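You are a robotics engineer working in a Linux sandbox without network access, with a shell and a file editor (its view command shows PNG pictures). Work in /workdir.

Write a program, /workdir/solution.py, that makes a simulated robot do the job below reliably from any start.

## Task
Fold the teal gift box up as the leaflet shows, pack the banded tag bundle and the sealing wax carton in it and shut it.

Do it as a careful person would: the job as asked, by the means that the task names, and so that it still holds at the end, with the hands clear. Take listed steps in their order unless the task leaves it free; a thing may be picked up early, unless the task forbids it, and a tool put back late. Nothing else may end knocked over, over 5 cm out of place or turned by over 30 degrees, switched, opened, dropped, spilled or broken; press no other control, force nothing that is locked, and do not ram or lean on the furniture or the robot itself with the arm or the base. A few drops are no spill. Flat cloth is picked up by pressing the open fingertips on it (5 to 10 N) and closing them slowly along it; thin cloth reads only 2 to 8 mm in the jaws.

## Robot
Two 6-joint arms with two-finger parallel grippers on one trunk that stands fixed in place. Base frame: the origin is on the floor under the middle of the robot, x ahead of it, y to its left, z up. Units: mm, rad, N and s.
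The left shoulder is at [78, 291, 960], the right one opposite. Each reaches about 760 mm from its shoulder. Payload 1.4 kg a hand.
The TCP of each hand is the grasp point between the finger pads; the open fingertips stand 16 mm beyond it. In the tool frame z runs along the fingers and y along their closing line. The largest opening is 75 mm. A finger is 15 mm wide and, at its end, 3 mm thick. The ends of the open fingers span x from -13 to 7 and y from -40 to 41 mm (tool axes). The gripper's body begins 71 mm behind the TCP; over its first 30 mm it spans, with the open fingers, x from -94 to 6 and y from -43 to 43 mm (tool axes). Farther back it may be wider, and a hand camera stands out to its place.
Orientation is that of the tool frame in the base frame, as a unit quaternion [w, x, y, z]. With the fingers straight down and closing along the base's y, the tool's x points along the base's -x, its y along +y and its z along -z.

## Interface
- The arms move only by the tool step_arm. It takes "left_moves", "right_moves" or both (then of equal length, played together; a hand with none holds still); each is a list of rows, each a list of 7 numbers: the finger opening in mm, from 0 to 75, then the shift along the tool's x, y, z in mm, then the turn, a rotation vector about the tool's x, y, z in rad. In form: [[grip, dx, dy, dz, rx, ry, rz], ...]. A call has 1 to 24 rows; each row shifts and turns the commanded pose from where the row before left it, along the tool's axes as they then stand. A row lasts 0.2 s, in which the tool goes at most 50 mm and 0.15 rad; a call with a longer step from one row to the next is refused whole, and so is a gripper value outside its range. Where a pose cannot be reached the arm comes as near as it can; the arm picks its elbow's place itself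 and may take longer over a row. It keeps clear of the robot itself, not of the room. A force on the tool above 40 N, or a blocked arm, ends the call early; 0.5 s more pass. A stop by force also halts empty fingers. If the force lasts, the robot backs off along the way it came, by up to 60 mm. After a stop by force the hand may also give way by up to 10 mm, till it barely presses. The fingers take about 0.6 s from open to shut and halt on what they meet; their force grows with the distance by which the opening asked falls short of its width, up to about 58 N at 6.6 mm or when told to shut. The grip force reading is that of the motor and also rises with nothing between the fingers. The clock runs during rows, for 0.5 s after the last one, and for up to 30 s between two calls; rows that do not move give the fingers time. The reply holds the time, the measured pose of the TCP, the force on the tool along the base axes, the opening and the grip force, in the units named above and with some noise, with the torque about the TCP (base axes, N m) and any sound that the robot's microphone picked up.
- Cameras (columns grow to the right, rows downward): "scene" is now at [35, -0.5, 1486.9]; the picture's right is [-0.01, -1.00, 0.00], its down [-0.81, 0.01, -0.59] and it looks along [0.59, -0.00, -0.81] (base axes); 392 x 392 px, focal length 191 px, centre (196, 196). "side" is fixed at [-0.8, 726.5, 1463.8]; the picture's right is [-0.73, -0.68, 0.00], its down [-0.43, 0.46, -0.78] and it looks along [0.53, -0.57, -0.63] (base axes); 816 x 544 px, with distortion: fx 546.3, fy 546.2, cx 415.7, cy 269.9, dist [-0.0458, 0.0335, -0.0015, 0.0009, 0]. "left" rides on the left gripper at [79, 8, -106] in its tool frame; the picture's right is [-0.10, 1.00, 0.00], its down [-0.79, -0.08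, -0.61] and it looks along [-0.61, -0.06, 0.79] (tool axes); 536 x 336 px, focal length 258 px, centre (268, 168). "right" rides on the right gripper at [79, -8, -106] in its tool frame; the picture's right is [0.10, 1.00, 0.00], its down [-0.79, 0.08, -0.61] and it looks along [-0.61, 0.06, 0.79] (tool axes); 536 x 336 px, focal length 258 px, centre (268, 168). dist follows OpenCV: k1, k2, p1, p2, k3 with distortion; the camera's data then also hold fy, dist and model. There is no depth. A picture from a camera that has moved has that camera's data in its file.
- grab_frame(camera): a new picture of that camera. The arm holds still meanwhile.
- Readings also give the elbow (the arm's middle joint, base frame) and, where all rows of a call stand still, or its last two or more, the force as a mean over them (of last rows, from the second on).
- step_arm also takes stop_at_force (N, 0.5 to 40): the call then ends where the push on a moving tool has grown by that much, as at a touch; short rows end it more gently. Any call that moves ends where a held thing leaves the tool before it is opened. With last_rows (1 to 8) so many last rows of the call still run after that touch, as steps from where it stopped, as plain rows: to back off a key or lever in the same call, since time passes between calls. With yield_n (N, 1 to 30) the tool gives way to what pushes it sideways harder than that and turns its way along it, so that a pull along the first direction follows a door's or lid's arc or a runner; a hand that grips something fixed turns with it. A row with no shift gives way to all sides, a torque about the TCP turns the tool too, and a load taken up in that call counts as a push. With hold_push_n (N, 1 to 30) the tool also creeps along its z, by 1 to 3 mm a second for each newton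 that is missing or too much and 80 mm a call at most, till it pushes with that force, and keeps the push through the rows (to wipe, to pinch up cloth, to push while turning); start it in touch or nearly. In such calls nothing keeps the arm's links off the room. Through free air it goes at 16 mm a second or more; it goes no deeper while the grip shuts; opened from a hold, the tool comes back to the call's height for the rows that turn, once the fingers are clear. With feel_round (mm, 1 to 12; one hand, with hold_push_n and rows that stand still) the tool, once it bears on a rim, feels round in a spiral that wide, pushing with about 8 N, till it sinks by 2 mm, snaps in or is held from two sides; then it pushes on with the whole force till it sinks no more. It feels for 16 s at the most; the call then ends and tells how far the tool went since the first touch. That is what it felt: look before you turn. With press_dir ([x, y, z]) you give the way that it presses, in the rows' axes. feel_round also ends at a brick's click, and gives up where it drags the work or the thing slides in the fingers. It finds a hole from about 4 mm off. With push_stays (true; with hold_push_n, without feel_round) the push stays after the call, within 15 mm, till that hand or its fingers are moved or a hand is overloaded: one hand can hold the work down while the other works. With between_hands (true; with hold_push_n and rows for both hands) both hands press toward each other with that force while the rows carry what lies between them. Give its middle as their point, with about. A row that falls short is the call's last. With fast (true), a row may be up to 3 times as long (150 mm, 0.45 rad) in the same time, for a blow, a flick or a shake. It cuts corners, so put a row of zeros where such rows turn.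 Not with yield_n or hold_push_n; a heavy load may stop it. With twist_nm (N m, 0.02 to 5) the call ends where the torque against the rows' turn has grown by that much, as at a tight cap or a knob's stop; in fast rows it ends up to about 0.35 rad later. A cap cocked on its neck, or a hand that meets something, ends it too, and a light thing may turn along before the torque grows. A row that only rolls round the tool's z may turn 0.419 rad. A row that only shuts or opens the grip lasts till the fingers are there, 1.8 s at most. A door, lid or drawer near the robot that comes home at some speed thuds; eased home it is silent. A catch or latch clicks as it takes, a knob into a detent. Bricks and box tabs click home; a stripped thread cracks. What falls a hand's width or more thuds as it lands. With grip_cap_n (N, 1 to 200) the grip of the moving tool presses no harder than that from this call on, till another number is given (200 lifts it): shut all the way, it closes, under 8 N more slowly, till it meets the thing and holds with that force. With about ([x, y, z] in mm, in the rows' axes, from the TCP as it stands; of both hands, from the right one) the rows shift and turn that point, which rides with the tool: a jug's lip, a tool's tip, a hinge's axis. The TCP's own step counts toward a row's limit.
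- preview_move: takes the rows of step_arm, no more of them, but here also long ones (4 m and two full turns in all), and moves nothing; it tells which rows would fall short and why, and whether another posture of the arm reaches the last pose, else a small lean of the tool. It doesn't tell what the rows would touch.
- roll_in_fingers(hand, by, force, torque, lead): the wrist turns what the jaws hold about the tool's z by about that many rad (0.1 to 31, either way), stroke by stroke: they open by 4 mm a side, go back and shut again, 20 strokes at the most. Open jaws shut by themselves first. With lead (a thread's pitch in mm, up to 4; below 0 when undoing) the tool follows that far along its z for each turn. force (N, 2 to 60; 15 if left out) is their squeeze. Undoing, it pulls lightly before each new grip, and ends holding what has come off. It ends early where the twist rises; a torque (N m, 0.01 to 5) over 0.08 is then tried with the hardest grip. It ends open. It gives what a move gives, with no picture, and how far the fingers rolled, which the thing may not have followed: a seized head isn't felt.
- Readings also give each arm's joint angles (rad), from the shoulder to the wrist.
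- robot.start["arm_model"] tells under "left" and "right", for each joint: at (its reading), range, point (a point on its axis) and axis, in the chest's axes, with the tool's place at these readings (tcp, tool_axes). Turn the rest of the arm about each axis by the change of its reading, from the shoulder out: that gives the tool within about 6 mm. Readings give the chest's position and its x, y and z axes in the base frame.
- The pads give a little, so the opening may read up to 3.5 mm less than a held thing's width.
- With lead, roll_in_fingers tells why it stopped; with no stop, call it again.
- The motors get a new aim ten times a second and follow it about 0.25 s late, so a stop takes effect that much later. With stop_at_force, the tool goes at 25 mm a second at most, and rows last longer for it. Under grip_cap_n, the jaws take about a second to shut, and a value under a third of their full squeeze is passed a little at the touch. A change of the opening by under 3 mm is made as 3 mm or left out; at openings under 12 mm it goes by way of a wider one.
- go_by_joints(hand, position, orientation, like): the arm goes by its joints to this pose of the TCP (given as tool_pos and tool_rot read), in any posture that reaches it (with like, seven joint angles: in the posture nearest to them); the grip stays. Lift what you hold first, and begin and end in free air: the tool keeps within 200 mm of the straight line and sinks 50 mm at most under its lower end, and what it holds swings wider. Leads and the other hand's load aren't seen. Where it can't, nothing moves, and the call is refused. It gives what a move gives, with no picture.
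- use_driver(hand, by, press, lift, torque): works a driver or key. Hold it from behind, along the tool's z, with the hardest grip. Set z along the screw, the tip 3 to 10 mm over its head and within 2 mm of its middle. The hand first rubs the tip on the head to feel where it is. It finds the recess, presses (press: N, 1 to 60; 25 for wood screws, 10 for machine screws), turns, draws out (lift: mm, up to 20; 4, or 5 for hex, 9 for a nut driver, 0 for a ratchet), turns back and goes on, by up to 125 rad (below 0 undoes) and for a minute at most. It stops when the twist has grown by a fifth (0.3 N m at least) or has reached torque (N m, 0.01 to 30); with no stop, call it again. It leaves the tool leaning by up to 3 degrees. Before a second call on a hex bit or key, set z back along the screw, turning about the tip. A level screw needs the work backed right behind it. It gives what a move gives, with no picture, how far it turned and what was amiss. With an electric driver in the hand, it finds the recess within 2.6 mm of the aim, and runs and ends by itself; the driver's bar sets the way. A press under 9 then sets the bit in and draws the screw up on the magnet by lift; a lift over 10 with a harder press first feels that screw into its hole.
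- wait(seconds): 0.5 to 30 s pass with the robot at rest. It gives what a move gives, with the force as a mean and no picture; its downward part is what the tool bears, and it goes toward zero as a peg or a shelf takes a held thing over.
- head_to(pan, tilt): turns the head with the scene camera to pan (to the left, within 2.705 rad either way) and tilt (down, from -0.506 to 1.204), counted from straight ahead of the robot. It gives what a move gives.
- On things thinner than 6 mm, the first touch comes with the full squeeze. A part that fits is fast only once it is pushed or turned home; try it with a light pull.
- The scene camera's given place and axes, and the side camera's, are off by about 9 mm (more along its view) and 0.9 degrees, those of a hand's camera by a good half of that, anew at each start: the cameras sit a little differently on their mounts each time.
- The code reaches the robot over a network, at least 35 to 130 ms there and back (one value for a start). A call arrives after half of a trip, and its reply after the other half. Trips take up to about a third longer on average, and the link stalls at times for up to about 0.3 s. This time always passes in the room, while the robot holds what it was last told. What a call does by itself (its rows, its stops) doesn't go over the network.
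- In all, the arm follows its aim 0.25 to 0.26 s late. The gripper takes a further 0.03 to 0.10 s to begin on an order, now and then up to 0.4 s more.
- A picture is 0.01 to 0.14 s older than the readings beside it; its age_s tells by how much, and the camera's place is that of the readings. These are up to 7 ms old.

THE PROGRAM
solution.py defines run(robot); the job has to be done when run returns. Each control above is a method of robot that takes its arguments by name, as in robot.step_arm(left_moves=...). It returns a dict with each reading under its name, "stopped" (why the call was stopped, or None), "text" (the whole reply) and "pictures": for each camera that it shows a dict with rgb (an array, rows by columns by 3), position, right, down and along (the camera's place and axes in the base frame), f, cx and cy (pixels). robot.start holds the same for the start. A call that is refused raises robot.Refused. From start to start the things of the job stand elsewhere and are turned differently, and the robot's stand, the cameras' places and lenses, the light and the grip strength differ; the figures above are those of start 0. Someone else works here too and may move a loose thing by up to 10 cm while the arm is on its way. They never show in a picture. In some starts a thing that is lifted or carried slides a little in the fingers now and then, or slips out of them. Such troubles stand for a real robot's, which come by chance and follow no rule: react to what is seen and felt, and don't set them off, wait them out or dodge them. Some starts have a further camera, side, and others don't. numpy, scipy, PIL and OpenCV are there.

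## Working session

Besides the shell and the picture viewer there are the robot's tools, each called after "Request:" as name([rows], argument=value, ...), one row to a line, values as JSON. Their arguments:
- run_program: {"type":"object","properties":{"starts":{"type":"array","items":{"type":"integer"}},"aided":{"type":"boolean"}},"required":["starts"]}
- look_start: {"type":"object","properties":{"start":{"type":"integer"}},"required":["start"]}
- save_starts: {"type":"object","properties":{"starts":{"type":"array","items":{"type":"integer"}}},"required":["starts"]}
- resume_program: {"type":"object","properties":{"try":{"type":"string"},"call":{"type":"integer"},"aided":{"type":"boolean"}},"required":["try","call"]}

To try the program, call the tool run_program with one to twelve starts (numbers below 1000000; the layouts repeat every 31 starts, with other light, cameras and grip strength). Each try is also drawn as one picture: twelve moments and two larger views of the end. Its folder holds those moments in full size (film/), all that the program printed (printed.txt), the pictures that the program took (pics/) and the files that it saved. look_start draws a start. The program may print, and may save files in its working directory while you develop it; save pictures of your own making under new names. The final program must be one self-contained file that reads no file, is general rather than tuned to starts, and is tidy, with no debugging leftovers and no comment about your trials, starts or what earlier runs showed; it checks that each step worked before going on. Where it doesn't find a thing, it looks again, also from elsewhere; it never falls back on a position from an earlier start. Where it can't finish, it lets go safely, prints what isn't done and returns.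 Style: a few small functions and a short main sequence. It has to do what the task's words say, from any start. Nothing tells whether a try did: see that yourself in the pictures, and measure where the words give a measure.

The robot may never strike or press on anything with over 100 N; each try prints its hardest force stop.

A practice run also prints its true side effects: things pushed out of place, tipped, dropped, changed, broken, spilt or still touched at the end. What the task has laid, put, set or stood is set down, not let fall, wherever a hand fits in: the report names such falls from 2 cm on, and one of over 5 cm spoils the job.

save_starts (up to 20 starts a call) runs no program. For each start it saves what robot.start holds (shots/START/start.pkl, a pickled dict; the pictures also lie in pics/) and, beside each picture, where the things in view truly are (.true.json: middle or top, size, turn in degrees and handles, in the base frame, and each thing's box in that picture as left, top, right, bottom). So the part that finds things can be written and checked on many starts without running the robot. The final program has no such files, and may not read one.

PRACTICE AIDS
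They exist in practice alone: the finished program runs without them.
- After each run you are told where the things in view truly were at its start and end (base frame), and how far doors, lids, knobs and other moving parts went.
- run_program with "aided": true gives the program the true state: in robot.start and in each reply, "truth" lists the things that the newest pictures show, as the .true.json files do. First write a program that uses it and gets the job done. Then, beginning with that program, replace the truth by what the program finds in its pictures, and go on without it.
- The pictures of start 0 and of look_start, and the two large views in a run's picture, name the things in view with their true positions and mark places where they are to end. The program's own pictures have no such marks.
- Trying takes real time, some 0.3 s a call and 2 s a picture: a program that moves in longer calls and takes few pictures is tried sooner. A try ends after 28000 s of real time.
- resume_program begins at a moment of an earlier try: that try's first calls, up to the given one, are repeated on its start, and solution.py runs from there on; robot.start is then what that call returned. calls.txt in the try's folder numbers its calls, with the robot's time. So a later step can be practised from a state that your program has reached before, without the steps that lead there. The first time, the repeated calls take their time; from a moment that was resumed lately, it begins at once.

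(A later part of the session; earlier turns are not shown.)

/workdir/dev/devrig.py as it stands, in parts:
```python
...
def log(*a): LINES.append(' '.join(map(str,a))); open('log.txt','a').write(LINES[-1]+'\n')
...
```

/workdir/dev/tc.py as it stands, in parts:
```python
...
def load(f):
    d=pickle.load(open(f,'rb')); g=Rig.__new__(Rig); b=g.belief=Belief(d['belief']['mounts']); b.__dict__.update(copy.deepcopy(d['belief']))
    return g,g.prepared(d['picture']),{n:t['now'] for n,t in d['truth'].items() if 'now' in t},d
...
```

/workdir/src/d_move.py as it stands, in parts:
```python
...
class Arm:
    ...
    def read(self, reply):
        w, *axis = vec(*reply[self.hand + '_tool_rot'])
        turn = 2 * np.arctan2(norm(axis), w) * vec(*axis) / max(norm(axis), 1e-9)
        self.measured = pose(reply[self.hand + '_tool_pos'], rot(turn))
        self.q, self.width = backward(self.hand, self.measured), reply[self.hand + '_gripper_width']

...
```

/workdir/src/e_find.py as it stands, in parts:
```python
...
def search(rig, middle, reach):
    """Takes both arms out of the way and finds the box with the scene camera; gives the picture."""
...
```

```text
truly, at the start (base frame, mm): teal gift box middle [462.0, 159.0, 751.0], turned 30.0 degrees; banded tag bundle middle [579.0, -235.0, 764.0], turned 2.0 degrees; teal gift box inside top [461.0, 161.0, 753.0], turned 30.0 degrees; sealing wax carton middle [581.0, -135.0, 764.0], turned -5.0 degrees; teal gift box left back ear middle [302.0, 196.0, 751.0], turned to 0.0 degrees (shut 90.0, open 0.0); teal gift box left side middle [358.0, 99.0, 751.0], turned to 0.0 degrees (shut 90.0, open 0.0); teal gift box back wall middle [406.0, 256.0, 751.0], turned to -0.0 degrees (shut 90.0, open 0.0); teal gift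 box left lid wing middle [256.0, 297.0, 751.0], turned to 0.0 degrees (shut 90.0, open 0.0); teal gift box left front ear middle [414.0, 2.0, 751.0], turned to -0.0 degrees (shut 90.0, open 0.0); teal gift box lid middle [352.0, 349.0, 751.0], turned to 0.0 degrees (shut 90.0, open 0.0); teal gift box front wall middle [518.0, 62.0, 751.0], turned to -0.0 degrees (shut 90.0, open 0.0); teal gift box wall top middle [532.0, 37.0, 751.0], turned to -0.0 degrees (shut 90.0, open 0.0); teal gift box right back ear middle [509.0, 316.0, 751.0], turned to 0.0 degrees (shut 90.0, open 0.0); teal gift box right side middle [565.0, 219.0, 751.0], turned to 0.0 degrees (shut 90.0, open 0.0); teal gift box inner wall middle [546.0, 12.0, 751.0], turned to -0.0 degrees (shut 90.0, open 0.0); teal gift box lid flap middle [301.0, 438.0, 751.0], turned to 0.0 degrees (shut 90.0, open 0.0)
truly, at the end (base frame, mm): teal gift box middle [449.0, 108.0, 752.0], turned 31.0 degrees; banded tag bundle middle [579.0, -235.0, 764.0], turned 2.0 degrees; teal gift box inside top [448.0, 109.0, 753.0], turned 31.0 degrees; sealing wax carton middle [581.0, -135.0, 764.0], turned -5.0 degrees; teal gift box lid flap middle [282.0, 383.0, 752.0], turned to 0.0 degrees (shut 90.0, open 0.0); teal gift box lid middle [335.0, 295.0, 751.0], turned to -0.0 degrees (shut 90.0, open 0.0); teal gift box right lid wing middle [427.0, 355.0, 752.0], turned to 0.0 degrees (shut 90.0, open 0.0); teal gift box left lid wing middle [240.0, 241.0, 752.0], turned to 0.0 degrees (shut 90.0, open 0.0); teal gift box back wall middle [391.0, 204.0, 752.0], turned to 0.0 degrees (shut 90.0, open 0.0); teal gift box right back ear middle [493.0, 266.0, 752.0], turned to 0.0 degrees (shut 90.0, open 0.0);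 teal gift box left back ear middle [289.0, 141.0, 752.0], turned to 0.0 degrees (shut 90.0, open 0.0); small order board middle [580.0, -185.0, 753.0], turned -1.0 degrees
truly, parts that move: teal gift box left back ear turns from 90 (shut) to 0 (open) degrees: 0 at the start, 0 to 0 on the way, 0 at the end; teal gift box left side turns from 90 (shut) to 0 (open) degrees: 0 at the start, 0 to 0 on the way, 0 at the end; teal gift box back wall turns from 90 (shut) to 0 (open) degrees: -0 at the start, -0.1 to -0 on the way, 0 at the end; teal gift box left lid wing turns from 90 (shut) to 0 (open) degrees: 0 at the start, 0 to 0 on the way, 0 at the end; teal gift box left front ear turns from 90 (shut) to 0 (open) degrees: -0 at the start, -0 to -0 on the way, 0 at the end; teal gift box lid turns from 90 (shut) to 0 (open) degrees: 0 at the start, 0 to 0.1 on the way, -0 at the end; teal gift box front wall turns from 90 (shut) to 0 (open) degrees: -0 at the start, -0 to 55.5 on the way, 26 at the end; teal gift box wall top turns from 90 (shut) to 0 (open) degrees: -0 at the start, -0.3 to 18.6 on the way, 4.2 at the end
real 940 sim 215

start 8: the program ran to its end; ended at 186 s after 104 calls; force stops 0; side effects: none; picture: runs/058_start8/film.png
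truly, at the start (base frame, mm): teal gift box middle [465.0, 165.0, 751.0], turned 24.0 degrees; banded tag bundle middle [377.0, -291.0, 764.0], turned -4.0 degrees; teal gift box inside top [464.0, 166.0, 753.0], turned 24.0 degrees; sealing wax carton middle [390.0, -192.0, 764.0], turned -11.0 degrees; teal gift box lid flap middle [334.0, 459.0, 751.0], turned to -0.0 degrees (shut 90.0, open 0.0); teal gift box left lid wing middle [275.0, 324.0, 751.0], turned to 0.0 degrees (shut 90.0, open 0.0); small order board middle [384.0, -242.0, 753.0], turned -7.0 degrees; teal gift box lid middle [376.0, 365.0, 751.0], turned to 0.0 degrees (shut 90.0, open 0.0); teal gift box left front ear middle [401.0, 14.0, 751.0], turned to -0.0 degrees (shut 90.0, open 0.0); teal gift box right lid wing middle [475.0, 413.0, 751.0], turned to 0.0 degrees (shut 90.0, open 0.0); teal gift box left side middle [356.0, 116.0, 751.0], turned to 0.0 degrees (shut 90.0, open 0.0); teal gift box left back ear middle [310.0, 219.0, 751.0], turned to 0.0 degrees (shut 90.0, open 0.0); teal gift box back wall middle [419.0, 268.0, 751.0], turned to -0.0 degrees (shut 90.0, open 0.0); teal gift box inner wall middle [534.0, 10.0, 751.0], turned to 0.0 degrees (shut 90.0, open 0.0); teal gift box wall top middle [522.0, 36.0, 751.0], turned to -0.0 degrees (shut 90.0, open 0.0); teal gift box front wall middle [511.0, 62.0, 751.0], turned to -0.0 degrees (shut 90.0, open 0.0)
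truly, at the end (base frame, mm): teal gift box middle [427.0, 83.0, 752.0], turned 23.0 degrees; banded tag bundle middle [377.0, -291.0, 764.0], turned -4.0 degrees; teal gift box inside top [427.0, 84.0, 753.0], turned 23.0 degrees; sealing wax carton middle [390.0, -192.0, 764.0], turned -11.0 degrees; teal gift box lid flap middle [303.0, 380.0, 752.0], turned to 0.0 degrees (shut 90.0, open 0.0); small order board middle [384.0, -242.0, 753.0], turned -7.0 degrees; teal gift box lid middle [343.0, 285.0, 751.0], turned to -0.0 degrees (shut 90.0, open 0.0); teal gift box right lid wing middle [442.0, 330.0, 752.0], turned to 0.0 degrees (shut 90.0, open 0.0); teal gift box left lid wing middle [241.0, 246.0, 752.0], turned to 0.0 degrees (shut 90.0, open 0.0); teal gift box back wall middle [384.0, 186.0, 752.0], turned to 0.0 degrees (shut 90.0, open 0.0); teal gift box right back ear middle [494.0, 232.0, 752.0], turned to 0.1 degrees (shut 90.0, open 0.0); teal gift box left back ear middle [274.0, 140.0, 752.0], turned to 0.0 degrees (shut 90.0, open 0.0)
truly, parts that move: teal gift box lid flap turns from 90 (shut) to 0 (open) degrees: -0 at the start, -0 to -0 on the way, 0 at the end; teal gift box left lid wing turns from 90 (shut) to 0 (open) degrees: 0 at the start, 0 to 0 on the way, 0 at the end; teal gift box lid turns from 90 (shut) to 0 (open) degrees: 0 at the start, 0 to 0.1 on the way, -0 at the end; teal gift box left front ear turns from 90 (shut) to 0 (open) degrees: -0 at the start, -0 to 0.1 on the way, 0.1 at the end; teal gift box right lid wing turns from 90 (shut) to 0 (open) degrees: 0 at the start, 0 to 0 on the way, 0 at the end; teal gift box left side turns from 90 (shut) to 0 (open) degrees: 0 at the start, 0 to 0 on the way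, 0 at the end; teal gift box left back ear turns from 90 (shut) to 0 (open) degrees: 0 at the start, 0 to 0 on the way, 0 at the end; teal gift box back wall turns from 90 (shut) to 0 (open) degrees: -0 at the start, -0.1 to -0 on the way, 0 at the end
real 821 sim 186

start 10: the program ran to its end; ended at 184 s after 102 calls; force stops 0; side effects: none; picture: runs/058_start10/film.png
truly, at the start (base frame, mm): teal gift box middle [367.0, 62.0, 751.0], turned -22.0 degrees; banded tag bundle middle [513.0, -303.0, 764.0], turned -11.0 degrees; teal gift box inside top [368.0, 63.0, 753.0], turned -22.0 degrees; sealing wax carton middle [537.0, -206.0, 764.0], turned -18.0 degrees; teal gift box left side middle [256.0, 106.0, 751.0], turned to 0.0 degrees (shut 90.0, open 0.0); teal gift box left front ear middle [215.0, 2.0, 751.0], turned to -0.0 degrees (shut 90.0, open 0.0); teal gift box front wall middle [326.0, -42.0, 751.0], turned to -0.0 degrees (shut 90.0, open 0.0); teal gift box wall top middle [315.0, -69.0, 751.0], turned to -0.0 degrees (shut 90.0, open 0.0); teal gift box inner wall middle [304.0, -96.0, 751.0], turned to -0.0 degrees (shut 90.0, open 0.0); teal gift box left back ear middle [298.0, 210.0, 751.0], turned to 0.0 degrees (shut 90.0, open 0.0); teal gift box back wall middle [409.0, 166.0, 751.0], turned to -0.0 degrees (shut 90.0, open 0.0); small order board middle [525.0, -254.0, 753.0], turned -14.0 degrees; teal gift box right side middle [478.0, 17.0, 751.0], turned to 0.0 degrees (shut 90.0, open 0.0); teal gift box right front ear middle [437.0, -87.0, 751.0], turned to -0.0 degrees (shut 90.0, open 0.0); teal gift box right back ear middle [520.0, 121.0, 751.0], turned to 0.0 degrees (shut 90.0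, open 0.0); teal gift box left lid wing middle [349.0, 309.0, 751.0], turned to 0.0 degrees (shut 90.0, open 0.0)
truly, at the end (base frame, mm): teal gift box middle [329.0, 129.0, 752.0], turned -23.0 degrees; banded tag bundle middle [513.0, -303.0, 764.0], turned -11.0 degrees; teal gift box inside top [329.0, 131.0, 753.0], turned -23.0 degrees; sealing wax carton middle [537.0, -206.0, 764.0], turned -18.0 degrees; teal gift box left lid wing middle [315.0, 377.0, 752.0], turned to 0.0 degrees (shut 90.0, open 0.0); teal gift box lid flap middle [455.0, 425.0, 751.0], turned to 0.0 degrees (shut 90.0, open 0.0); teal gift box left back ear middle [263.0, 279.0, 752.0], turned to 0.1 degrees (shut 90.0, open 0.0); teal gift box lid middle [415.0, 331.0, 752.0], turned to -0.0 degrees (shut 90.0, open 0.0); teal gift box back wall middle [373.0, 233.0, 752.0], turned to 0.0 degrees (shut 90.0, open 0.0); small order board middle [525.0, -254.0, 753.0], turned -14.0 degrees; teal gift box right lid wing middle [516.0, 291.0, 752.0], turned to 0.0 degrees (shut 90.0, open 0.0); teal gift box left side middle [218.0, 176.0, 752.0], turned to 0.0 degrees (shut 90.0, open 0.0)
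truly, parts that move: teal gift box left side turns from 90 (shut) to 0 (open) degrees: 0 at the start, 0 to 0 on the way, 0 at the end; teal gift box left front ear turns from 90 (shut) to 0 (open) degrees: -0 at the start, -0 to -0 on the way, 0 at the end; teal gift box front wall turns from 90 (shut) to 0 (open) degrees: -0 at the start, -0.1 to 71 on the way, 34.1 at the end; teal gift box wall top turns from 90 (shut) to 0 (open) degrees: -0 at the start, -0.4 to 16.2 on the way, 2.7 at the end; teal gift box inner wall turns from 90 (shut) to 0 (open) degrees: -0 at the start, -0 to 154.8 on the way, 45.3 at the end; teal gift box left back ear turns from 90 (shut) to 0 (open) degrees: 0 at the start, 0 to 0.1 on the way, 0.1 at the end; teal gift box back wall turns from 90 (shut) to 0 (open) degrees: -0 at the start, -0.1 to -0 on the way, 0 at the end; teal gift box right side turns from 90 (shut) to 0 (open) degrees: 0 at the start, 0 to 0 on the way, 0 at the end
real 825 sim 184

start 11: the program ran to its end; ended at 164 s after 94 calls; force stops 0; side effects: none; picture: runs/058_start11/film.png
truly, at the start (base frame, mm): teal gift box middle [498.0, 227.0, 751.0], turned -1.0 degrees; banded tag bundle middle [496.0, -69.0, 764.0], turned 165.0 degrees; teal gift box inside top [498.0, 229.0, 753.0], turned -1.0 degrees; sealing wax carton middle [464.0, -164.0, 764.0], turned 158.0 degrees; teal gift box left side middle [379.0, 230.0, 751.0], turned to 0.0 degrees (shut 90.0, open 0.0); teal gift box left front ear middle [376.0, 117.0, 751.0], turned to -0.0 degrees (shut 90.0, open 0.0); teal gift box left back ear middle [381.0, 341.0, 751.0], turned to 0.0 degrees (shut 90.0, open 0.0); teal gift box front wall middle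 [496.0, 115.0, 751.0], turned to -0.0 degrees (shut 90.0, open 0.0); teal gift box back wall middle [501.0, 339.0, 751.0], turned to -0.0 degrees (shut 90.0, open 0.0); teal gift box wall top middle [495.0, 86.0, 751.0], turned to -0.0 degrees (shut 90.0, open 0.0); teal gift box inner wall middle [494.0, 57.0, 751.0], turned to -0.0 degrees (shut 90.0, open 0.0); teal gift box left lid wing middle [394.0, 452.0, 751.0], turned to 0.0 degrees (shut 90.0, open 0.0); teal gift box lid middle [503.0, 446.0, 751.0], turned to 0.0 degrees (shut 90.0, open 0.0); teal gift box right side middle [618.0, 224.0, 751.0], turned to 0.0 degrees (shut 90.0, open 0.0); teal gift box right front ear middle [615.0, 112.0, 751.0], turned to -0.0 degrees (shut 90.0, open 0.0); teal gift box right back ear middle [620.0, 336.0, 751.0], turned to 0.0 degrees (shut 90.0, open 0.0)
truly, at the end (base frame, mm): teal gift box middle [403.0, 219.0, 752.0], turned -4.0 degrees; banded tag bundle middle [496.0, -69.0, 764.0], turned 165.0 degrees; teal gift box inside top [403.0, 220.0, 753.0], turned -4.0 degrees; sealing wax carton middle [464.0, -164.0, 764.0], turned 158.0 degrees; teal gift box left lid wing middle [308.0, 448.0, 752.0], turned to 0.0 degrees (shut 90.0, open 0.0); teal gift box lid flap middle [424.0, 540.0, 751.0], turned to 0.0 degrees (shut 90.0, open 0.0); teal gift box left back ear middle [291.0, 338.0, 752.0], turned to 0.1 degrees (shut 90.0, open 0.0); teal gift box lid middle [417.0, 437.0, 752.0], turned to -0.0 degrees (shut 90.0, open 0.0); teal gift box back wall middle [410.0, 331.0, 752.0], turned to 0.0 degrees (shut 90.0, open 0.0); teal gift box left side middle [284.0, 226.0, 752.0], turned to 0.0 degrees (shut 90.0, open 0.0); teal gift box right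 lid wing middle [527.0, 434.0, 752.0], turned to 0.0 degrees (shut 90.0, open 0.0); teal gift box right back ear middle [530.0, 322.0, 752.0], turned to 0.1 degrees (shut 90.0, open 0.0)
truly, parts that move: teal gift box left side turns from 90 (shut) to 0 (open) degrees: 0 at the start, 0 to 0 on the way, 0 at the end; teal gift box left front ear turns from 90 (shut) to 0 (open) degrees: -0 at the start, -0 to -0 on the way, 0 at the end; teal gift box left back ear turns from 90 (shut) to 0 (open) degrees: 0 at the start, 0 to 0.1 on the way, 0.1 at the end; teal gift box front wall turns from 90 (shut) to 0 (open) degrees: -0 at the start, -0.4 to 66.8 on the way, 33.4 at the end; teal gift box back wall turns from 90 (shut) to 0 (open) degrees: -0 at the start, -0.1 to -0 on the way, 0 at the end; teal gift box wall top turns from 90 (shut) to 0 (open) degrees: -0 at the start, -1.9 to 16.5 on the way, 2.8 at the end; teal gift box inner wall turns from 90 (shut) to 0 (open) degrees: -0 at the start, -0 to 155 on the way, 43 at the end; teal gift box left lid wing turns from 90 (shut) to 0 (open) degrees: 0 at the start, 0 to 0 on the way, 0 at the end
real 753 sim 164

start 14: the program ran to its end; ended at 183 s after 103 calls; force stops 0; side effects: none; picture: runs/058_start14/film.png
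truly, at the start (base frame, mm): teal gift box middle [499.0, 108.0, 751.0], turned 5.0 degrees; banded tag bundle middle [751.0, -150.0, 764.0], turned 80.0 degrees; teal gift box inside top [499.0, 109.0, 753.0], turned 5.0 degrees; sealing wax carton middle [653.0, -127.0, 764.0], turned 73.0 degrees; teal gift box left side middle [380.0, 98.0, 751.0], turned to 0.0 degrees (shut 90.0, open 0.0); teal gift box left back ear middle [371.0, 210.0, 751.0], turned to 0.0 degrees (shut 90.0, open 0.0); teal gift box left front ear middle [389.0, -14.0, 751.0], turned to -0.0 degrees (shut 90.0, open 0.0); teal gift box left lid wing middle [373.0, 321.0, 751.0], turned to 0.0 degrees (shut 90.0, open 0.0); teal gift box back wall middle [490.0, 220.0, 751.0], turned to -0.0 degrees (shut 90.0, open 0.0); teal gift box inner wall middle [513.0, -61.0, 751.0], turned to -0.0 degrees (shut 90.0, open 0.0); teal gift box wall top middle [511.0, -33.0, 751.0], turned to -0.0 degrees (shut 90.0, open 0.0); teal gift box front wall middle [508.0, -4.0, 751.0], turned to -0.0 degrees (shut 90.0, open 0.0); teal gift box lid middle [482.0, 326.0, 751.0], turned to 0.0 degrees (shut 90.0, open 0.0); teal gift box right side middle [619.0, 117.0, 751.0], turned to 0.0 degrees (shut 90.0, open 0.0); teal gift box right back ear middle [610.0, 229.0, 751.0], turned to 0.0 degrees (shut 90.0, open 0.0); teal gift box right front ear middle [627.0, 5.0, 751.0], turned to -0.0 degrees (shut 90.0, open 0.0)
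truly, at the end (base frame, mm): teal gift box middle [448.0, 110.0, 752.0], turned -6.0 degrees; banded tag bundle middle [751.0, -150.0, 764.0], turned 80.0 degrees; teal gift box inside top [448.0, 112.0, 753.0], turned -6.0 degrees; sealing wax carton middle [653.0, -127.0, 764.0], turned 73.0 degrees; teal gift box left lid wing middle [362.0, 343.0, 752.0], turned to 0.1 degrees (shut 90.0, open 0.0); teal gift box lid flap middle [481.0, 430.0, 752.0], turned to 0.0 degrees (shut 90.0, open 0.0); teal gift box lid middle [471.0, 328.0, 752.0], turned to -0.0 degrees (shut 90.0, open 0.0); teal gift box left back ear middle [341.0, 234.0, 752.0], turned to 0.0 degrees (shut 90.0, open 0.0); teal gift box back wall middle [460.0, 222.0, 752.0], turned to 0.0 degrees (shut 90.0, open 0.0); teal gift box right lid wing middle [580.0, 320.0, 752.0], turned to 0.0 degrees (shut 90.0, open 0.0); teal gift box left side middle [329.0, 122.0, 752.0], turned to 0.0 degrees (shut 90.0, open 0.0)
truly, parts that move: teal gift box left side turns from 90 (shut) to 0 (open) degrees: 0 at the start, 0 to 0 on the way, 0 at the end; teal gift box left back ear turns from 90 (shut) to 0 (open) degrees: 0 at the start, 0 to 0 on the way, 0 at the end; teal gift box left front ear turns from 90 (shut) to 0 (open) degrees: -0 at the start, -0 to -0 on the way, 0 at the end; teal gift box left lid wing turns from 90 (shut) to 0 (open) degrees: 0 at the start, 0 to 0.1 on the way, 0.1 at the end; teal gift box back wall turns from 90 (shut) to 0 (open) degrees: -0 at the start, -0.1 to -0 on the way, 0 at the end; teal gift box inner wall turns from 90 (shut) to 0 (open) degrees: -0 at the start, -0 to 154.7 on the way, 46.5 at the end; teal gift box wall top turns from 90 (shut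) to 0 (open) degrees: -0 at the start, -0 to 19.4 on the way, 5.3 at the end; teal gift box front wall turns from 90 (shut) to 0 (open) degrees: -0 at the start, -0.2 to 65.7 on the way, 30.8 at the end
real 794 sim 183

start 21: the program ran to its end; ended at 198 s after 109 calls; force stops 0; side effects: none; picture: runs/058_start21/film.png
truly, at the start (base frame, mm): teal gift box middle [504.0, 113.0, 751.0], turned 2.0 degrees; banded tag bundle middle [595.0, -272.0, 764.0], turned 107.0 degrees; teal gift box inside top [504.0, 115.0, 753.0], turned 2.0 degrees; sealing wax carton middle [498.0, -297.0, 764.0], turned 100.0 degrees; teal gift box left lid wing middle [386.0, 331.0, 751.0], turned to 0.0 degrees (shut 90.0, open 0.0); teal gift box lid flap middle [492.0, 434.0, 751.0], turned to -0.0 degrees (shut 90.0, open 0.0); teal gift box lid middle [496.0, 332.0, 751.0], turned to 0.0 degrees (shut 90.0, open 0.0); teal gift box left back ear middle [380.0, 220.0, 751.0], turned to 0.0 degrees (shut 90.0, open 0.0); teal gift box back wall middle [500.0, 225.0, 751.0], turned to 0.0 degrees (shut 90.0, open 0.0); teal gift box right lid wing middle [605.0, 340.0, 751.0], turned to 0.0 degrees (shut 90.0, open 0.0); teal gift box left side middle [385.0, 108.0, 751.0], turned to 0.0 degrees (shut 90.0, open 0.0); small order board middle [546.0, -285.0, 753.0], turned 104.0 degrees
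truly, at the end (base frame, mm): teal gift box middle [472.0, 71.0, 752.0], turned 6.0 degrees; banded tag bundle middle [595.0, -272.0, 764.0], turned 107.0 degrees; teal gift box inside top [472.0, 73.0, 753.0], turned 6.0 degrees; sealing wax carton middle [498.0, -297.0, 764.0], turned 100.0 degrees; teal gift box lid flap middle [438.0, 391.0, 752.0], turned to 0.0 degrees (shut 90.0, open 0.0); teal gift box left lid wing middle [340.0, 281.0, 752.0], turned to 0.0 degrees (shut 90.0, open 0.0); teal gift box lid middle [449.0, 289.0, 752.0], turned to -0.0 degrees (shut 90.0, open 0.0); small order board middle [546.0, -285.0, 753.0], turned 104.0 degrees; teal gift box left back ear middle [341.0, 170.0, 752.0], turned to 0.0 degrees (shut 90.0, open 0.0); teal gift box right lid wing middle [557.0, 304.0, 752.0], turned to 0.0 degrees (shut 90.0, open 0.0)
truly, parts that move: teal gift box left lid wing turns from 90 (shut) to 0 (open) degrees: 0 at the start, 0 to 0 on the way, 0 at the end; teal gift box lid flap turns from 90 (shut) to 0 (open) degrees: -0 at the start, -0 to -0 on the way, 0 at the end; teal gift box lid turns from 90 (shut) to 0 (open) degrees: 0 at the start, 0 to 0.1 on the way, -0 at the end; teal gift box left back ear turns from 90 (shut) to 0 (open) degrees: 0 at the start, 0 to 0 on the way, 0 at the end; teal gift box back wall turns from 90 (shut) to 0 (open) degrees: 0 at the start, -0.1 to 0 on the way, 0 at the end; teal gift box right lid wing turns from 90 (shut) to 0 (open) degrees: 0 at the start, 0 to 0 on the way, 0 at the end; teal gift box left side turns from 90 (shut) to 0 (open) degrees: 0 at the start, 0 to 0 on the way, 0 at the end; teal gift box left front ear turns from 90 (shut) to 0 (open) degrees: -0 at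 the start, -0 to 0.1 on the way, 0.1 at the end
real 887 sim 198

start 23: the program ran to its end; ended at 185 s after 104 calls; force stops 0; side effects: none; picture: runs/058_start23/film.png
truly, at the start (base frame, mm): teal gift box middle [534.0, 102.0, 751.0], turned 20.0 degrees; banded tag bundle middle [604.0, -312.0, 764.0], turned 14.0 degrees; teal gift box inside top [534.0, 104.0, 753.0], turned 20.0 degrees; sealing wax carton middle [585.0, -214.0, 764.0], turned 7.0 degrees; teal gift box lid flap middle [424.0, 405.0, 751.0], turned to 0.0 degrees (shut 90.0, open 0.0); teal gift box left lid wing middle [355.0, 274.0, 751.0], turned to 0.0 degrees (shut 90.0, open 0.0); teal gift box lid middle [459.0, 308.0, 751.0], turned to 0.0 degrees (shut 90.0, open 0.0); teal gift box left back ear middle [384.0, 167.0, 751.0], turned to 0.0 degrees (shut 90.0, open 0.0); teal gift box right lid wing middle [561.0, 349.0, 751.0], turned to 0.0 degrees (shut 90.0, open 0.0); teal gift box back wall middle [496.0, 208.0, 751.0], turned to -0.0 degrees (shut 90.0, open 0.0); teal gift box right back ear middle [608.0, 248.0, 751.0], turned to 0.0 degrees (shut 90.0, open 0.0)
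truly, at the end (base frame, mm): teal gift box middle [507.0, 102.0, 752.0], turned 8.0 degrees; banded tag bundle middle [604.0, -312.0, 764.0], turned 14.0 degrees; teal gift box inside top [507.0, 104.0, 753.0], turned 8.0 degrees; sealing wax carton middle [585.0, -214.0, 764.0], turned 7.0 degrees; teal gift box lid flap middle [460.0, 420.0, 752.0], turned to 0.0 degrees (shut 90.0, open 0.0); teal gift box left lid wing middle [366.0, 306.0, 752.0], turned to 0.0 degrees (shut 90.0, open 0.0); teal gift box lid middle [475.0, 319.0, 751.0], turned to -0.0 degrees (shut 90.0, open 0.0); teal gift box left back ear middle [372.0, 195.0, 752.0], turned to 0.0 degrees (shut 90.0, open 0.0); small order board middle [595.0, -263.0, 753.0], turned 11.0 degrees; teal gift box right lid wing middle [583.0, 338.0, 752.0], turned to 0.0 degrees (shut 90.0, open 0.0); teal gift box back wall middle [491.0, 213.0, 751.0], turned to -0.0 degrees (shut 90.0, open 0.0)
truly, parts that move: teal gift box lid flap turns from 90 (shut) to 0 (open) degrees: 0 at the start, 0 to 0 on the way, 0 at the end; teal gift box left lid wing turns from 90 (shut) to 0 (open) degrees: 0 at the start, 0 to 0 on the way, 0 at the end; teal gift box lid turns from 90 (shut) to 0 (open) degrees: 0 at the start, 0 to 0.1 on the way, -0 at the end; teal gift box left back ear turns from 90 (shut) to 0 (open) degrees: 0 at the start, 0 to 0 on the way, 0 at the end; teal gift box right lid wing turns from 90 (shut) to 0 (open) degrees: 0 at the start, 0 to 0 on the way, 0 at the end; teal gift box back wall turns from 90 (shut) to 0 (open) degrees: -0 at the start, -0.1 to -0 on the way, -0 at the end; teal gift box right back ear turns from 90 (shut) to 0 (open) degrees: 0 at the start, 0 to 0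 on the way, 0 at the end; teal gift box left front ear turns from 90 (shut) to 0 (open) degrees: -0 at the start, -0 to 0.1 on the way, 0.1 at the end
real 834 sim 185

start 25: the program ran to its end; ended at 205 s after 116 calls; force stops 0; side effects: none; picture: runs/058_start25/film.png
truly, at the start (base frame, mm): teal gift box middle [538.0, 129.0, 751.0], turned 25.0 degrees; banded tag bundle middle [557.0, -242.0, 764.0], turned -147.0 degrees; teal gift box inside top [538.0, 130.0, 753.0], turned 25.0 degrees; sealing wax carton middle [606.0, -329.0, 764.0], turned -154.0 degrees; teal gift box lid flap middle [404.0, 421.0, 751.0], turned to -0.0 degrees (shut 90.0, open 0.0); teal gift box left lid wing middle [346.0, 286.0, 751.0], turned to 0.0 degrees (shut 90.0, open 0.0); teal gift box lid middle [447.0, 328.0, 751.0], turned to 0.0 degrees (shut 90.0, open 0.0); teal gift box right lid wing middle [545.0, 377.0, 751.0], turned to 0.0 degrees (shut 90.0, open 0.0); teal gift box left back ear middle [383.0, 181.0, 751.0], turned to 0.0 degrees (shut 90.0, open 0.0); teal gift box back wall middle [492.0, 231.0, 751.0], turned to -0.0 degrees (shut 90.0, open 0.0); teal gift box right back ear middle [600.0, 280.0, 751.0], turned to 0.0 degrees (shut 90.0, open 0.0); teal gift box left side middle [430.0, 79.0, 751.0], turned to 0.0 degrees (shut 90.0, open 0.0)
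truly, at the end (base frame, mm): teal gift box middle [419.0, 124.0, 752.0], turned 3.0 degrees; banded tag bundle middle [557.0, -242.0, 764.0], turned -147.0 degrees; teal gift box inside top [419.0, 126.0, 753.0], turned 3.0 degrees; sealing wax carton middle [606.0, -329.0, 764.0], turned -154.0 degrees; teal gift box lid flap middle [401.0, 445.0, 752.0], turned to 0.0 degrees (shut 90.0, open 0.0); teal gift box left lid wing middle [297.0, 340.0, 752.0], turned to 0.0 degrees (shut 90.0, open 0.0); teal gift box lid middle [407.0, 343.0, 752.0], turned to -0.0 degrees (shut 90.0, open 0.0); teal gift box left back ear middle [294.0, 229.0, 752.0], turned to 0.0 degrees (shut 90.0, open 0.0); teal gift box right lid wing middle [516.0, 353.0, 752.0], turned to 0.0 degrees (shut 90.0, open 0.0); teal gift box back wall middle [413.0, 236.0, 752.0], turned to 0.0 degrees (shut 90.0, open 0.0); small order board middle [582.0, -285.0, 753.0], turned -150.0 degrees
truly, parts that move: teal gift box lid flap turns from 90 (shut) to 0 (open) degrees: -0 at the start, -0 to -0 on the way, 0 at the end; teal gift box left lid wing turns from 90 (shut) to 0 (open) degrees: 0 at the start, 0 to 0 on the way, 0 at the end; teal gift box lid turns from 90 (shut) to 0 (open) degrees: 0 at the start, 0 to 0.1 on the way, -0 at the end; teal gift box right lid wing turns from 90 (shut) to 0 (open) degrees: 0 at the start, 0 to 0 on the way, 0 at the end; teal gift box left back ear turns from 90 (shut) to 0 (open) degrees: 0 at the start, 0 to 0 on the way, 0 at the end; teal gift box back wall turns from 90 (shut) to 0 (open) degrees: -0 at the start, -0.1 to -0 on the way, 0 at the end; teal gift box right back ear turns from 90 (shut) to 0 (open) degrees: 0 at the start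, 0 to 0.1 on the way, 0.1 at the end; teal gift box left side turns from 90 (shut) to 0 (open) degrees: 0 at the start, 0 to 0.1 on the way, 0.1 at the end
real 890 sim 204

start 27: the program ran to its end; ended at 183 s after 103 calls; force stops 0; side effects: none; picture: runs/058_start27/film.png
truly, at the start (base frame, mm): teal gift box middle [520.0, 132.0, 751.0], turned 34.0 degrees; banded tag bundle middle [654.0, -155.0, 764.0], turned 100.0 degrees; teal gift box inside top [519.0, 133.0, 753.0], turned 34.0 degrees; sealing wax carton middle [554.0, -168.0, 764.0], turned 93.0 degrees; teal gift box lid flap middle [340.0, 399.0, 751.0], turned to 0.0 degrees (shut 90.0, open 0.0); teal gift box lid middle [398.0, 314.0, 751.0], turned to -0.0 degrees (shut 90.0, open 0.0); teal gift box left lid wing middle [305.0, 255.0, 751.0], turned to 0.0 degrees (shut 90.0, open 0.0); teal gift box right lid wing middle [487.0, 378.0, 751.0], turned to 0.0 degrees (shut 90.0, open 0.0); teal gift box back wall middle [458.0, 225.0, 751.0], turned to -0.0 degrees (shut 90.0, open 0.0); teal gift box left back ear middle [359.0, 158.0, 751.0], turned to 0.0 degrees (shut 90.0, open 0.0); teal gift box right back ear middle [557.0, 292.0, 751.0], turned to 0.0 degrees (shut 90.0, open 0.0)
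truly, at the end (base frame, mm): teal gift box middle [481.0, 156.0, 752.0], turned 21.0 degrees; banded tag bundle middle [654.0, -155.0, 764.0], turned 100.0 degrees; teal gift box inside top [481.0, 158.0, 753.0], turned 21.0 degrees; sealing wax carton middle [554.0, -168.0, 764.0], turned 93.0 degrees; teal gift box lid flap middle [367.0, 457.0, 752.0], turned to 0.0 degrees (shut 90.0, open 0.0); teal gift box left lid wing middle [300.0, 325.0, 752.0], turned to 0.0 degrees (shut 90.0, open 0.0); teal gift box lid middle [403.0, 361.0, 752.0], turned to -0.0 degrees (shut 90.0, open 0.0); teal gift box right lid wing middle [504.0, 403.0, 752.0], turned to 0.0 degrees (shut 90.0, open 0.0); teal gift box left back ear middle [330.0, 218.0, 752.0], turned to 0.1 degrees (shut 90.0, open 0.0); teal gift box back wall middle [441.0, 261.0, 752.0], turned to 0.0 degrees (shut 90.0, open 0.0); teal gift box right back ear middle [553.0, 303.0, 752.0], turned to 0.0 degrees (shut 90.0, open 0.0)
truly, parts that move: teal gift box lid flap turns from 90 (shut) to 0 (open) degrees: 0 at the start, 0 to 0 on the way, 0 at the end; teal gift box lid turns from 90 (shut) to 0 (open) degrees: -0 at the start, -0 to -0 on the way, -0 at the end; teal gift box left lid wing turns from 90 (shut) to 0 (open) degrees: 0 at the start, 0 to 0 on the way, 0 at the end; teal gift box right lid wing turns from 90 (shut) to 0 (open) degrees: 0 at the start, 0 to 0 on the way, 0 at the end; teal gift box back wall turns from 90 (shut) to 0 (open) degrees: -0 at the start, -0 to -0 on the way, 0 at the end; teal gift box left back ear turns from 90 (shut) to 0 (open) degrees: 0 at the start, 0 to 0.1 on the way, 0.1 at the end; teal gift box right back ear turns from 90 (shut) to 0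 (open) degrees: 0 at the start, 0 to 0 on the way, 0 at the end; teal gift box left front ear turns from 90 (shut) to 0 (open) degrees: -0 at the start, -0 to -0 on the way, 0 at the end
real 825 sim 183
```

```bash
cd /workdir; cat > dev/topseq.py <<'E'
import sys,re,glob,pickle
for d in sorted(glob.glob(f'runs/{sys.argv[1]}_start*'),key=lambda d:int(d.split('start')[1])):
    L=open(d+'/log.txt').read().split('\n'); ang={r[0]:r[4] for r in pickle.load(open(d+'/log.pkl','rb'))}; on=False; out=[]
    for l in L:
        if l.startswith('VARIANT'): out.append(l[8:]+' |')
        if l.startswith('== fold_top'): on=True
        if 'MARK hoist' in l: on=False
        m=re.match(r'(\d+) \d+s\s+(\S+) (\S+)',l)
        if not(on and m): continue
        a=ang[max(x for x in ang if x<=int(m.group(1)))]; s=f"{a.get('top',0):.0f},{a.get('inner',0):.0f}"; w=re.search(r' g(\d+)/(\d+)',l)
        if m.group(3)=='fold+free': last='L'
        elif m.group(3)=='fold+more+free': last='O'
        elif m.group(3)=='fold+more': out.append(f'[{s} g{w.group(1)}/{w.group(2)}]'); last='W'
        elif m.group(3)=='swing': out.append(f"[f{a['front']:.0f} {s}]"); last=f'H'
        elif m.group(2)=='look' and 'last' in dir() and last: out.append(last+s+(f" f{a['front']:.0f}" if last=='H' else '')); last=''
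    print(d.split('start')[1]+':',*out)
E
python3 dev/topseq.py 058; head -3 /tmp/abc1.log /tmp/abc2.log | cut -c1-400
```

```text
1: 2 14 16 | L1,17 L2,38 [10,149 g13/2] W2,74 O2,80 [f69 -1,14] H1,48 f34
3: 2 14 22 | L0,17 L-0,28 L0,32 L0,35 [11,120 g23/0] W1,60 O6,88 [f54 2,28] H3,56 f24
6: 2 14 30 | L-0,17 L-0,28 L1,37 [11,143 g14/0] W2,73 O5,88 [f69 2,11] H4,48 f31
7: 2 22 16 | L-0,16 L-0,26 L1,33 L0,35 [8,135 g15/0] W1,70 O7,88 [f56 4,24] H4,52 f26
8: 2 22 22 | L-0,17 L-0,28 L0,34 L0,36 [10,128 g20/0] W1,66 O6,88 [f56 4,25] H4,54 f26
10: 2 22 30 | L-0,17 L-0,28 L0,34 L0,36 [9,144 g12/1] W1,72 O4,88 [f71 1,10] H3,45 f34
11: 4.5 14 16 | L-0,17 L-0,24 L0,32 L1,35 [9,128 g18/1] W1,67 O5,88 [f67 2,14] H3,43 f33
14: 4.5 14 22 | L1,15 L1,26 L2,34 [10,136 g13/0] W3,67 O7,88 [f66 4,13] H5,46 f31
21: 4.5 14 30 | L-0,17 L-0,29 L1,34 L1,36 [9,128 g14/0] W1,65 O5,88 [f67 2,12] H3,47 f32
23: 4.5 22 16 | L2,14 L4,25 L4,33 [15,115 g25/0] W5,59 O8,88 [f70 4,9] H6,45 f32
25: 4.5 22 22 | L1,17 L-0,28 L1,34 L0,36 [8,142 g13/0] W1,71 O6,88 [f64 3,16] H4,45 f32
27: 4.5 22 30 | L1,15 L0,26 L0,36 [9,108 g13/0] W0,56 O2,88 [f68 -2,17] H-0,53 f30
==> /tmp/abc1.log <==
402 384 317 334 316 314 279 256 259 262 242 258 239 242 234 231 226 226 224 220 215 209 212 214 207 211 202 205 199 202 200 199 194 192 194 185 187 186 186 182 189 183 182 186 176 179 178 178 186 174 178 177 179 174 173 177 176 169 172 169 167 164 168 167 167 165 163 162 
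{'kf': 0.28, 'kt': 1.4, 'ks': 0.304, 'ke': 1.0, 'mu': 0.541, 'muf': 0.919, 'cf': 0.591, 'cc': 0.128, 'kb': 3.08, 'k4': 110000.0, 'kv': 3.06, 'yv': 20.0, 'gain': 1.03, 'stf': 1.15} [-2.9 -0.7] [0.1 0.1 0.1 0.1 0.  0.2 0.1 0.1 0.3 0.2 0.2 0.3 0.2 0.2 0.1 0.1]
0 0 [76, 46, 34, 90, 89, 78, 86] [0. 4.] 75 | [80. 43. 33. 77. 86. -2.  8. 75.]

==> /tmp/abc2.log <==
440 372 305 323 302 272 267 262 261 262 245 259 248 245 234 241 220 214 218 215 222 212 209 208 204 208 200 204 203 197 194 189 193 192 191 187 187 188 182 183 182 182 180 180 178 181 180 179 179 178 176 177 176 172 174 174 170 173 171 171 171 171 169 172 170 168 168 169 
{'kf': 0.25, 'kt': 1.64, 'ks': 0.314, 'ke': 1.01, 'mu': 0.541, 'muf': 0.801, 'cf': 0.449, 'cc': 0.136, 'kb': 2.16, 'k4': 116000.0, 'kv': 2.74, 'yv': 20.7, 'gain': 1.05, 'stf': 1.37} [-2.5 -1.6] [0.1 0.1 0.1 0.1 0.1 0.1 0.2 0.1 0.1 0.2 0.3 0.2 0.1 0.1 0.2 0.1]
0 0 [76, 46, 34, 90, 89, 78, 86] [0. 4.] 75 | [80. 43. 33. 76. 87. -1.  8. 75.]
```

```bash
cd /workdir; sed -n '/MARK fold $/,/MARK hoist/p' runs/058_start3/log.txt | cut -c1-150 | head -40; python3 - <<'E'
import pickle,re
for s in (3,23,1):
    d=f'/workdir/runs/058_start{s}'; n=int(re.search(r'(\d+) \d+s\s+l fold\+more e',open(d+'/log.txt').read()).group(1))
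    for r in pickle.load(open(d+'/log.pkl','rb')):
        if n-1<=r[0]<=n+1 and r[1]=='step_arm': print(s,r[0],[round(x[0]) for x in r[2]['left_moves']],r[2].get('grip_cap_n'),{k:v for k,v in r[3].items() if k in('time','left_gripper_width','left_gripper_force','left_wrist_force','stopped')})
E
tail -52 /tmp/abc1.log | cut -c1-110
```

```text
58 91s MARK fold 
  > fold_move l al0 pi0 fl1 le0 s0.14 c0.00 pair0.14
59 94s   l above+land e[2 1 -3] g75/0   
60 97s   l fold+more e[2 4 -3] g23/0   top=11 inner=120
62 100s look l 77/88 d[3 -1 -0] E[-6 0 0] W top:30/1 inner:31/60 | top=1 inner=60
== fold top
  > fold_move l al0 pi0 fl1 le0 s0.14 c0.00 pair0.14
63 103s   l above+land e[0 2 -3] g75/0   
65 113s   l fold+more+free e[0 1 -4] g75/0   top=6 inner=88
66 113s look l 77/100 d[-2 0 -0]  W top:44/6 inner:49/88 | 
66 113s MARK fold 
66 113s MARK fold_top 
== hoist_front
  > press_move l sp0 ro40 le5 to35 s0.13 c0.00 pair0.00
66 113s SHIFT [403 245 26] -> [373 85 26] 
70 121s look l 119/147 d[-1 -2 0]  W top:31/6 inner:64/88 | 
71 124s   l above+down+hold e[1 1 -2] g0/43   
74 130s look l 149/185 d[-28 -43 -1]  W top:26/5 inner:67/88 | box[383 129 24]
74 130s SHIFT [383 132 25] -> [373 85 26] 
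75 133s   l above+down+hold e[-0 -1 -2] g0/43   
78 137s look l 123/150 d[-9 -15 -0]  W top:25/5 inner:68/88 | box[377 100 24]
  > hoist_move r al25 pi0 fl0 ti8 s0.12 c0.01 pair0.02
  > press_move l sp2 ro80 le5 to-35 s0.13 c0.01 pair0.00
83 144s look r 157/180 d[-3 -1 0]  W top:25/5 inner:67/88 | 
85 150s   l above+down+hold e[-3 3 -4] g0/41   
86 150s look r 115/139 d[-0 -0 0]  W near:4/0 top:27/5 inner:66/88 | 
88 152s   r above+down e[0 -0 0] g40/0   
89 156s   r grip e[-1 1 -3] g2/26   top=2 inner=79
91 159s   r swing e[-2 -5 -5] g3/26  h[0 -2 0] front=54 inner=28
   SURPRISE {'front': np.float64(26.084735240720327), 'top': np.float64(56.003004510938645), 'inner': np.float64(58.40767182431075)}
94 164s look r 83/96 d[2 0 -0]  W near:5/0 top:56/3 | front=24 inner=56
94 164s MARK hoist_front 
3 59 [75, 75, 75, 75, 75, 75, 75, 75, 75, 75, 75] 200 {'stopped': None, 'time': 94.2, 'left_wrist_force': [1.8, -0.2, 17.0], 'left_gripper_width': 74.9, 'left_gripper_force': 0.1}
3 60 [67, 61, 49, 36, 26, 26, 14, 14, 14, 14, 14, 14, 14] 22 {'stopped': None, 'time': 97.4, 'left_wrist_force': [0.1, 0.9, 17.6], 'left_gripper_width': 22.6, 'left_gripper_force': 0.1}
3 61 [75, 75, 75, 75, 75, 75, 75, 75, 75] 200 {'stopped': None, 'time': 99.8, 'left_wrist_force': [-8.7, 3.4, 0.4], 'left_gripper_width': 74.9, 'left_gripper_force': 0.0}
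23 63 [75, 75, 75, 75, 75, 75, 75, 75, 75, 75, 75] 200 {'stopped': None, 'time': 101.7, 'left_wrist_force': [0.7, -0.9, 16.7], 'left_gripper_width': 74.9, 'left_gripper_force': 0.0}
23 64 [68, 62, 54, 54, 42, 25, 25, 14, 14, 14, 14, 14] 16 {'stopped': None, 'time': 104.7, 'left_wrist_force': [0.2, -1.3, 18.4], 'left_gripper_width': 24.9, 'left_gripper_force': 0.0}
23 65 [75, 75, 75, 75, 75, 75, 75, 75, 75] 200 {'stopped': None, 'time': 107.1, 'left_wrist_force': [-10.4, 2.7, -0.8], 'left_gripper_width': 75.0, 'left_gripper_force': 0.0}
1 48 [75, 75, 75, 75, 75, 75, 75, 75, 75, 75, 75] 200 {'stopped': None, 'time': 70.5, 'left_wrist_force': [-5.7, 2.8, 17.5], 'left_gripper_width': 74.9, 'left_gripper_force': 0.0}
1 49 [69, 63, 51, 38, 28, 28, 14, 14, 14, 14, 14, 14, 14] 16 {'stopped': None, 'time': 74.3, 'left_wrist_force': [-7.0, 1.2, 20.4], 'left_gripper_width': 12.9, 'left_gripper_force': 1.8}
1 50 [75, 75, 75, 75, 75, 75, 75, 75, 75] 200 {'stopped': None, 'time': 76.8, 'left_wrist_force': [-8.8, 4.7, -0.1], 'left_gripper_width': 74.9, 'left_gripper_force': 0.0}
{'kf': 0.28, 'kt': 1.4, 'ks': 0.304, 'ke': 1.0, 'mu': 0.541, 'muf': 0.919, 'cf': 0.591, 'cc': 0.128, 'kb': 3.0
0 0 [76, 46, 34, 90, 89, 78, 86] [0. 4.] 75 | [80. 43. 33. 77. 86. -2.  8. 75.]
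0 1 [69, 39, 64, 90, 88, 81, 85] [3. 6.] 55 | [67. 42. 63. 81. 84. -7.  7. 54.]
0 2 [59, 42, 71, 90, 88, 85, 84] [10.  2.] 51 | [59. 43. 70. 85. 84.  5.  3. 51.]
0 3 [73, 11, 108, 91, 99, 92, 100] [10.  3.] 46 | [ 75.  39.  81.  93. 103.   6.   1.  47.]
0 4 [74, 3, 113, 90, 89, 88, 88] [17. 14.] 46 | [78. 37. 84. 87. 88.  0.  1. 47.]
1 0 [77, 25, 61, 90, 89, 75, 86] [1. 4.] 75 | [77. 23. 60. 73. 85. -2.  6. 75.]
1 1 [81, 6, 87, 90, 89, 77, 87] [8. 9.] 57 | [71. 18. 81. 77. 83. -5.  8. 54.]
1 2 [66, 13, 95, 90, 88, 82, 85] [11.  4.] 51 | [62. 19. 88. 80. 82.  4.  4. 51.]
1 3 [74, 5, 114, 92, 100, 89, 89] [9. 4.] 45 | [ 76.  18.  90.  84. 104.   5.   5.  49.]
1 4 [78, 8, 112, 90, 89, 88, 88] [18. 12.] 45 | [79. 25. 96. 86. 88.  0.  0. 46.]
2 0 [83, 21, 64, 91, 89, 78, 88] [1. 6.] 75 | [84. 19. 64. 76. 88.  1.  5. 75.]
2 1 [90, 18, 76, 91, 90, 79, 93] [6. 7.] 46 | [ 88.  17.  76.  78. 105.   3.   9.  47.]
2 2 [88, 22, 83, 91, 90, 80, 89] [14.  3.] 43 | [ 87.  20.  76.  79. 105.  16.   9.  42.]
2 3 [88, 29, 95, 91, 90, 83, 89] [12. 12.] 35 | [ 91.  23.  79.  84. 112.  13.  23.  35.]
2 4 [88, 35, 94, 91, 90, 84, 89] [20. 21.] 32 | [ 89.  53. 113.  86.  89.   3.  14.  14.]
3 0 [73, 5, 80, 90, 89, 79, 85] [-1.  3.] 75 | [84.  1. 80. 77. 88.  2.  5. 75.]
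3 1 [87, 6, 92, 90, 89, 79, 89] [5. 6.] 45 | [90.  2. 90. 78. 91.  5.  8. 46.]
3 2 [87, 6, 95, 90, 89, 80, 89] [16.  4.] 42 | [89.  7. 97. 79. 89. 15.  4. 42.]
3 3 [90, 14, 114, 90, 90, 83, 91] [13.  5.] 34 | [ 91.  15. 115.  82.  91.  11.   5.  35.]
3 4 [90, 27, 120, 90, 90, 85, 90] [15. 14.] 21 | [ 89.  43. 123.  86.  89.   3.   4.  16.]
3 5 [91, 57, 122, 90, 90, 88, 90] [5. 3.] 9 | [ 90.  54. 127.  87.  89.   4.  -3.   7.]
4 0 [86, 22, 75, 90, 89, 80, 102] [3. 5.] 75 | [83. 19. 79. 79. 91.  2.  6. 75.]
4 1 [90, 22, 76, 90, 90, 80, 92] [7. 3.] 46 | [90. 19. 79. 79. 92.  4.  5. 46.]
4 2 [88, 21, 89, 90, 90, 81, 89] [13.  1.] 41 | [88. 25. 91. 81. 89. 14. -3. 42.]
4 3 [89, 25, 100, 90, 90, 83, 90] [12. 11.] 33 | [ 89.  33. 102.  83.  90.  10.   2.  34.]
4 4 [89, 40, 116, 89, 90, 86, 90] [14. 11.] 19 | [ 89.  46. 121.  86.  89.   2.   3.  15.]
4 5 [91, 58, 122, 89, 90, 88, 90] [2. 2.] 9 | [ 90.  54. 126.  87.  90.   4.  -3.   7.]
5 0 [90, 24, 77, 91, 90, 82, 92] [3. 5.] 75 | [87. 22. 79. 80. 89.  3.  6. 75.]
5 1 [88, 24, 78, 91, 90, 82, 89] [3. 2.] 46 | [90. 22. 79. 80. 92.  4.  3. 46.]
5 2 [86, 21, 92, 91, 89, 82, 89] [12.  0.] 41 | [88. 27. 91. 81. 89. 14. -3. 42.]
5 3 [89, 35, 113, 91, 90, 86, 90] [  9. -12.] 33 | [ 89.  35. 102.  84.  90.  10.   2.  34.]
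5 4 [90, 46, 124, 91, 90, 87, 90] [ 8. -0.] 15 | [ 89.  46. 121.  86.  89.   2.   3.  16.]
5 5 [91, 58, 121, 91, 90, 88, 90] [ 2. -7.] 9 | [ 90.  54. 126.  87.  90.   4.  -3.   7.]
6 0 [89, 22, 72, 90, 89, 80, 89] [2. 6.] 75 | [84. 16. 80. 78. 94.  2.  7. 75.]
6 1 [90, 20, 78, 90, 89, 80, 92] [2. 5.] 44 | [90. 17. 80. 79. 92.  4.  5. 46.]
6 2 [88, 22, 86, 90, 89, 81, 89] [16.  6.] 39 | [88. 24. 93. 81. 89. 14. -4. 42.]
6 3 [89, 37, 113, 90, 89, 86, 90] [ 10. -21.] 35 | [ 89.  32. 104.  83.  90.  10.   2.  34.]
6 4 [90, 48, 123, 89, 89, 87, 90] [  2. -11.] 16 | [ 89.  46. 122.  86.  89.   2.   3.  15.]
6 5 [90, 59, 120, 89, 89, 88, 90] [ -3. -13.] 9 | [ 90.  54. 127.  87.  90.   4.  -3.   7.]
7 0 [90, 24, 76, 91, 90, 82, 103] [3. 3.] 75 | [83. 19. 81. 80. 89.  2.  5. 75.]
7 1 [88, 26, 77, 90, 90, 82, 89] [4. 1.] 46 | [90. 19. 81. 80. 92.  5.  4. 46.]
7 2 [86, 27, 88, 91, 89, 83, 89] [12. -1.] 41 | [88. 24. 92. 81. 89. 14. -2. 42.]
7 3 [89, 37, 107, 91, 90, 86, 90] [ 9. -8.] 33 | [ 89.  32. 103.  83.  90.  11.   3.  34.]
7 4 [90, 47, 123, 91, 90, 87, 90] [5. 2.] 15 | [ 89.  45. 121.  86.  89.   3.   4.  16.]
7 5 [90, 59, 120, 91, 90, 88, 90] [-0. -3.] 9 | [ 90.  54. 126.  87.  90.   4.  -4.   7.]
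8 0 [88, 24, 72, 90, 90, 80, 105] [3. 6.] 75 | [78. 18. 79. 78. 88. -0.  4. 75.]
8 1 [88, 23, 77, 90, 90, 80, 89] [5. 4.] 46 | [90. 18. 80. 79. 92.  5.  5. 46.]
8 2 [88, 23, 86, 90, 90, 81, 89] [13.  2.] 41 | [88. 24. 90. 81. 89. 14. -2. 42.]
8 3 [89, 27, 98, 90, 90, 83, 89] [12. 11.] 33 | [ 90.  32. 102.  83.  91.  11.   3.  34.]
8 4 [89, 40, 115, 90, 90, 86, 90] [15. 11.] 20 | [ 89.  45. 122.  86.  89.   3.   4.  15.]
8 5 [91, 58, 121, 89, 90, 88, 90] [ 2. -0.] 9 | [ 90.  54. 126.  87.  90.   5.  -3.   7.]
```

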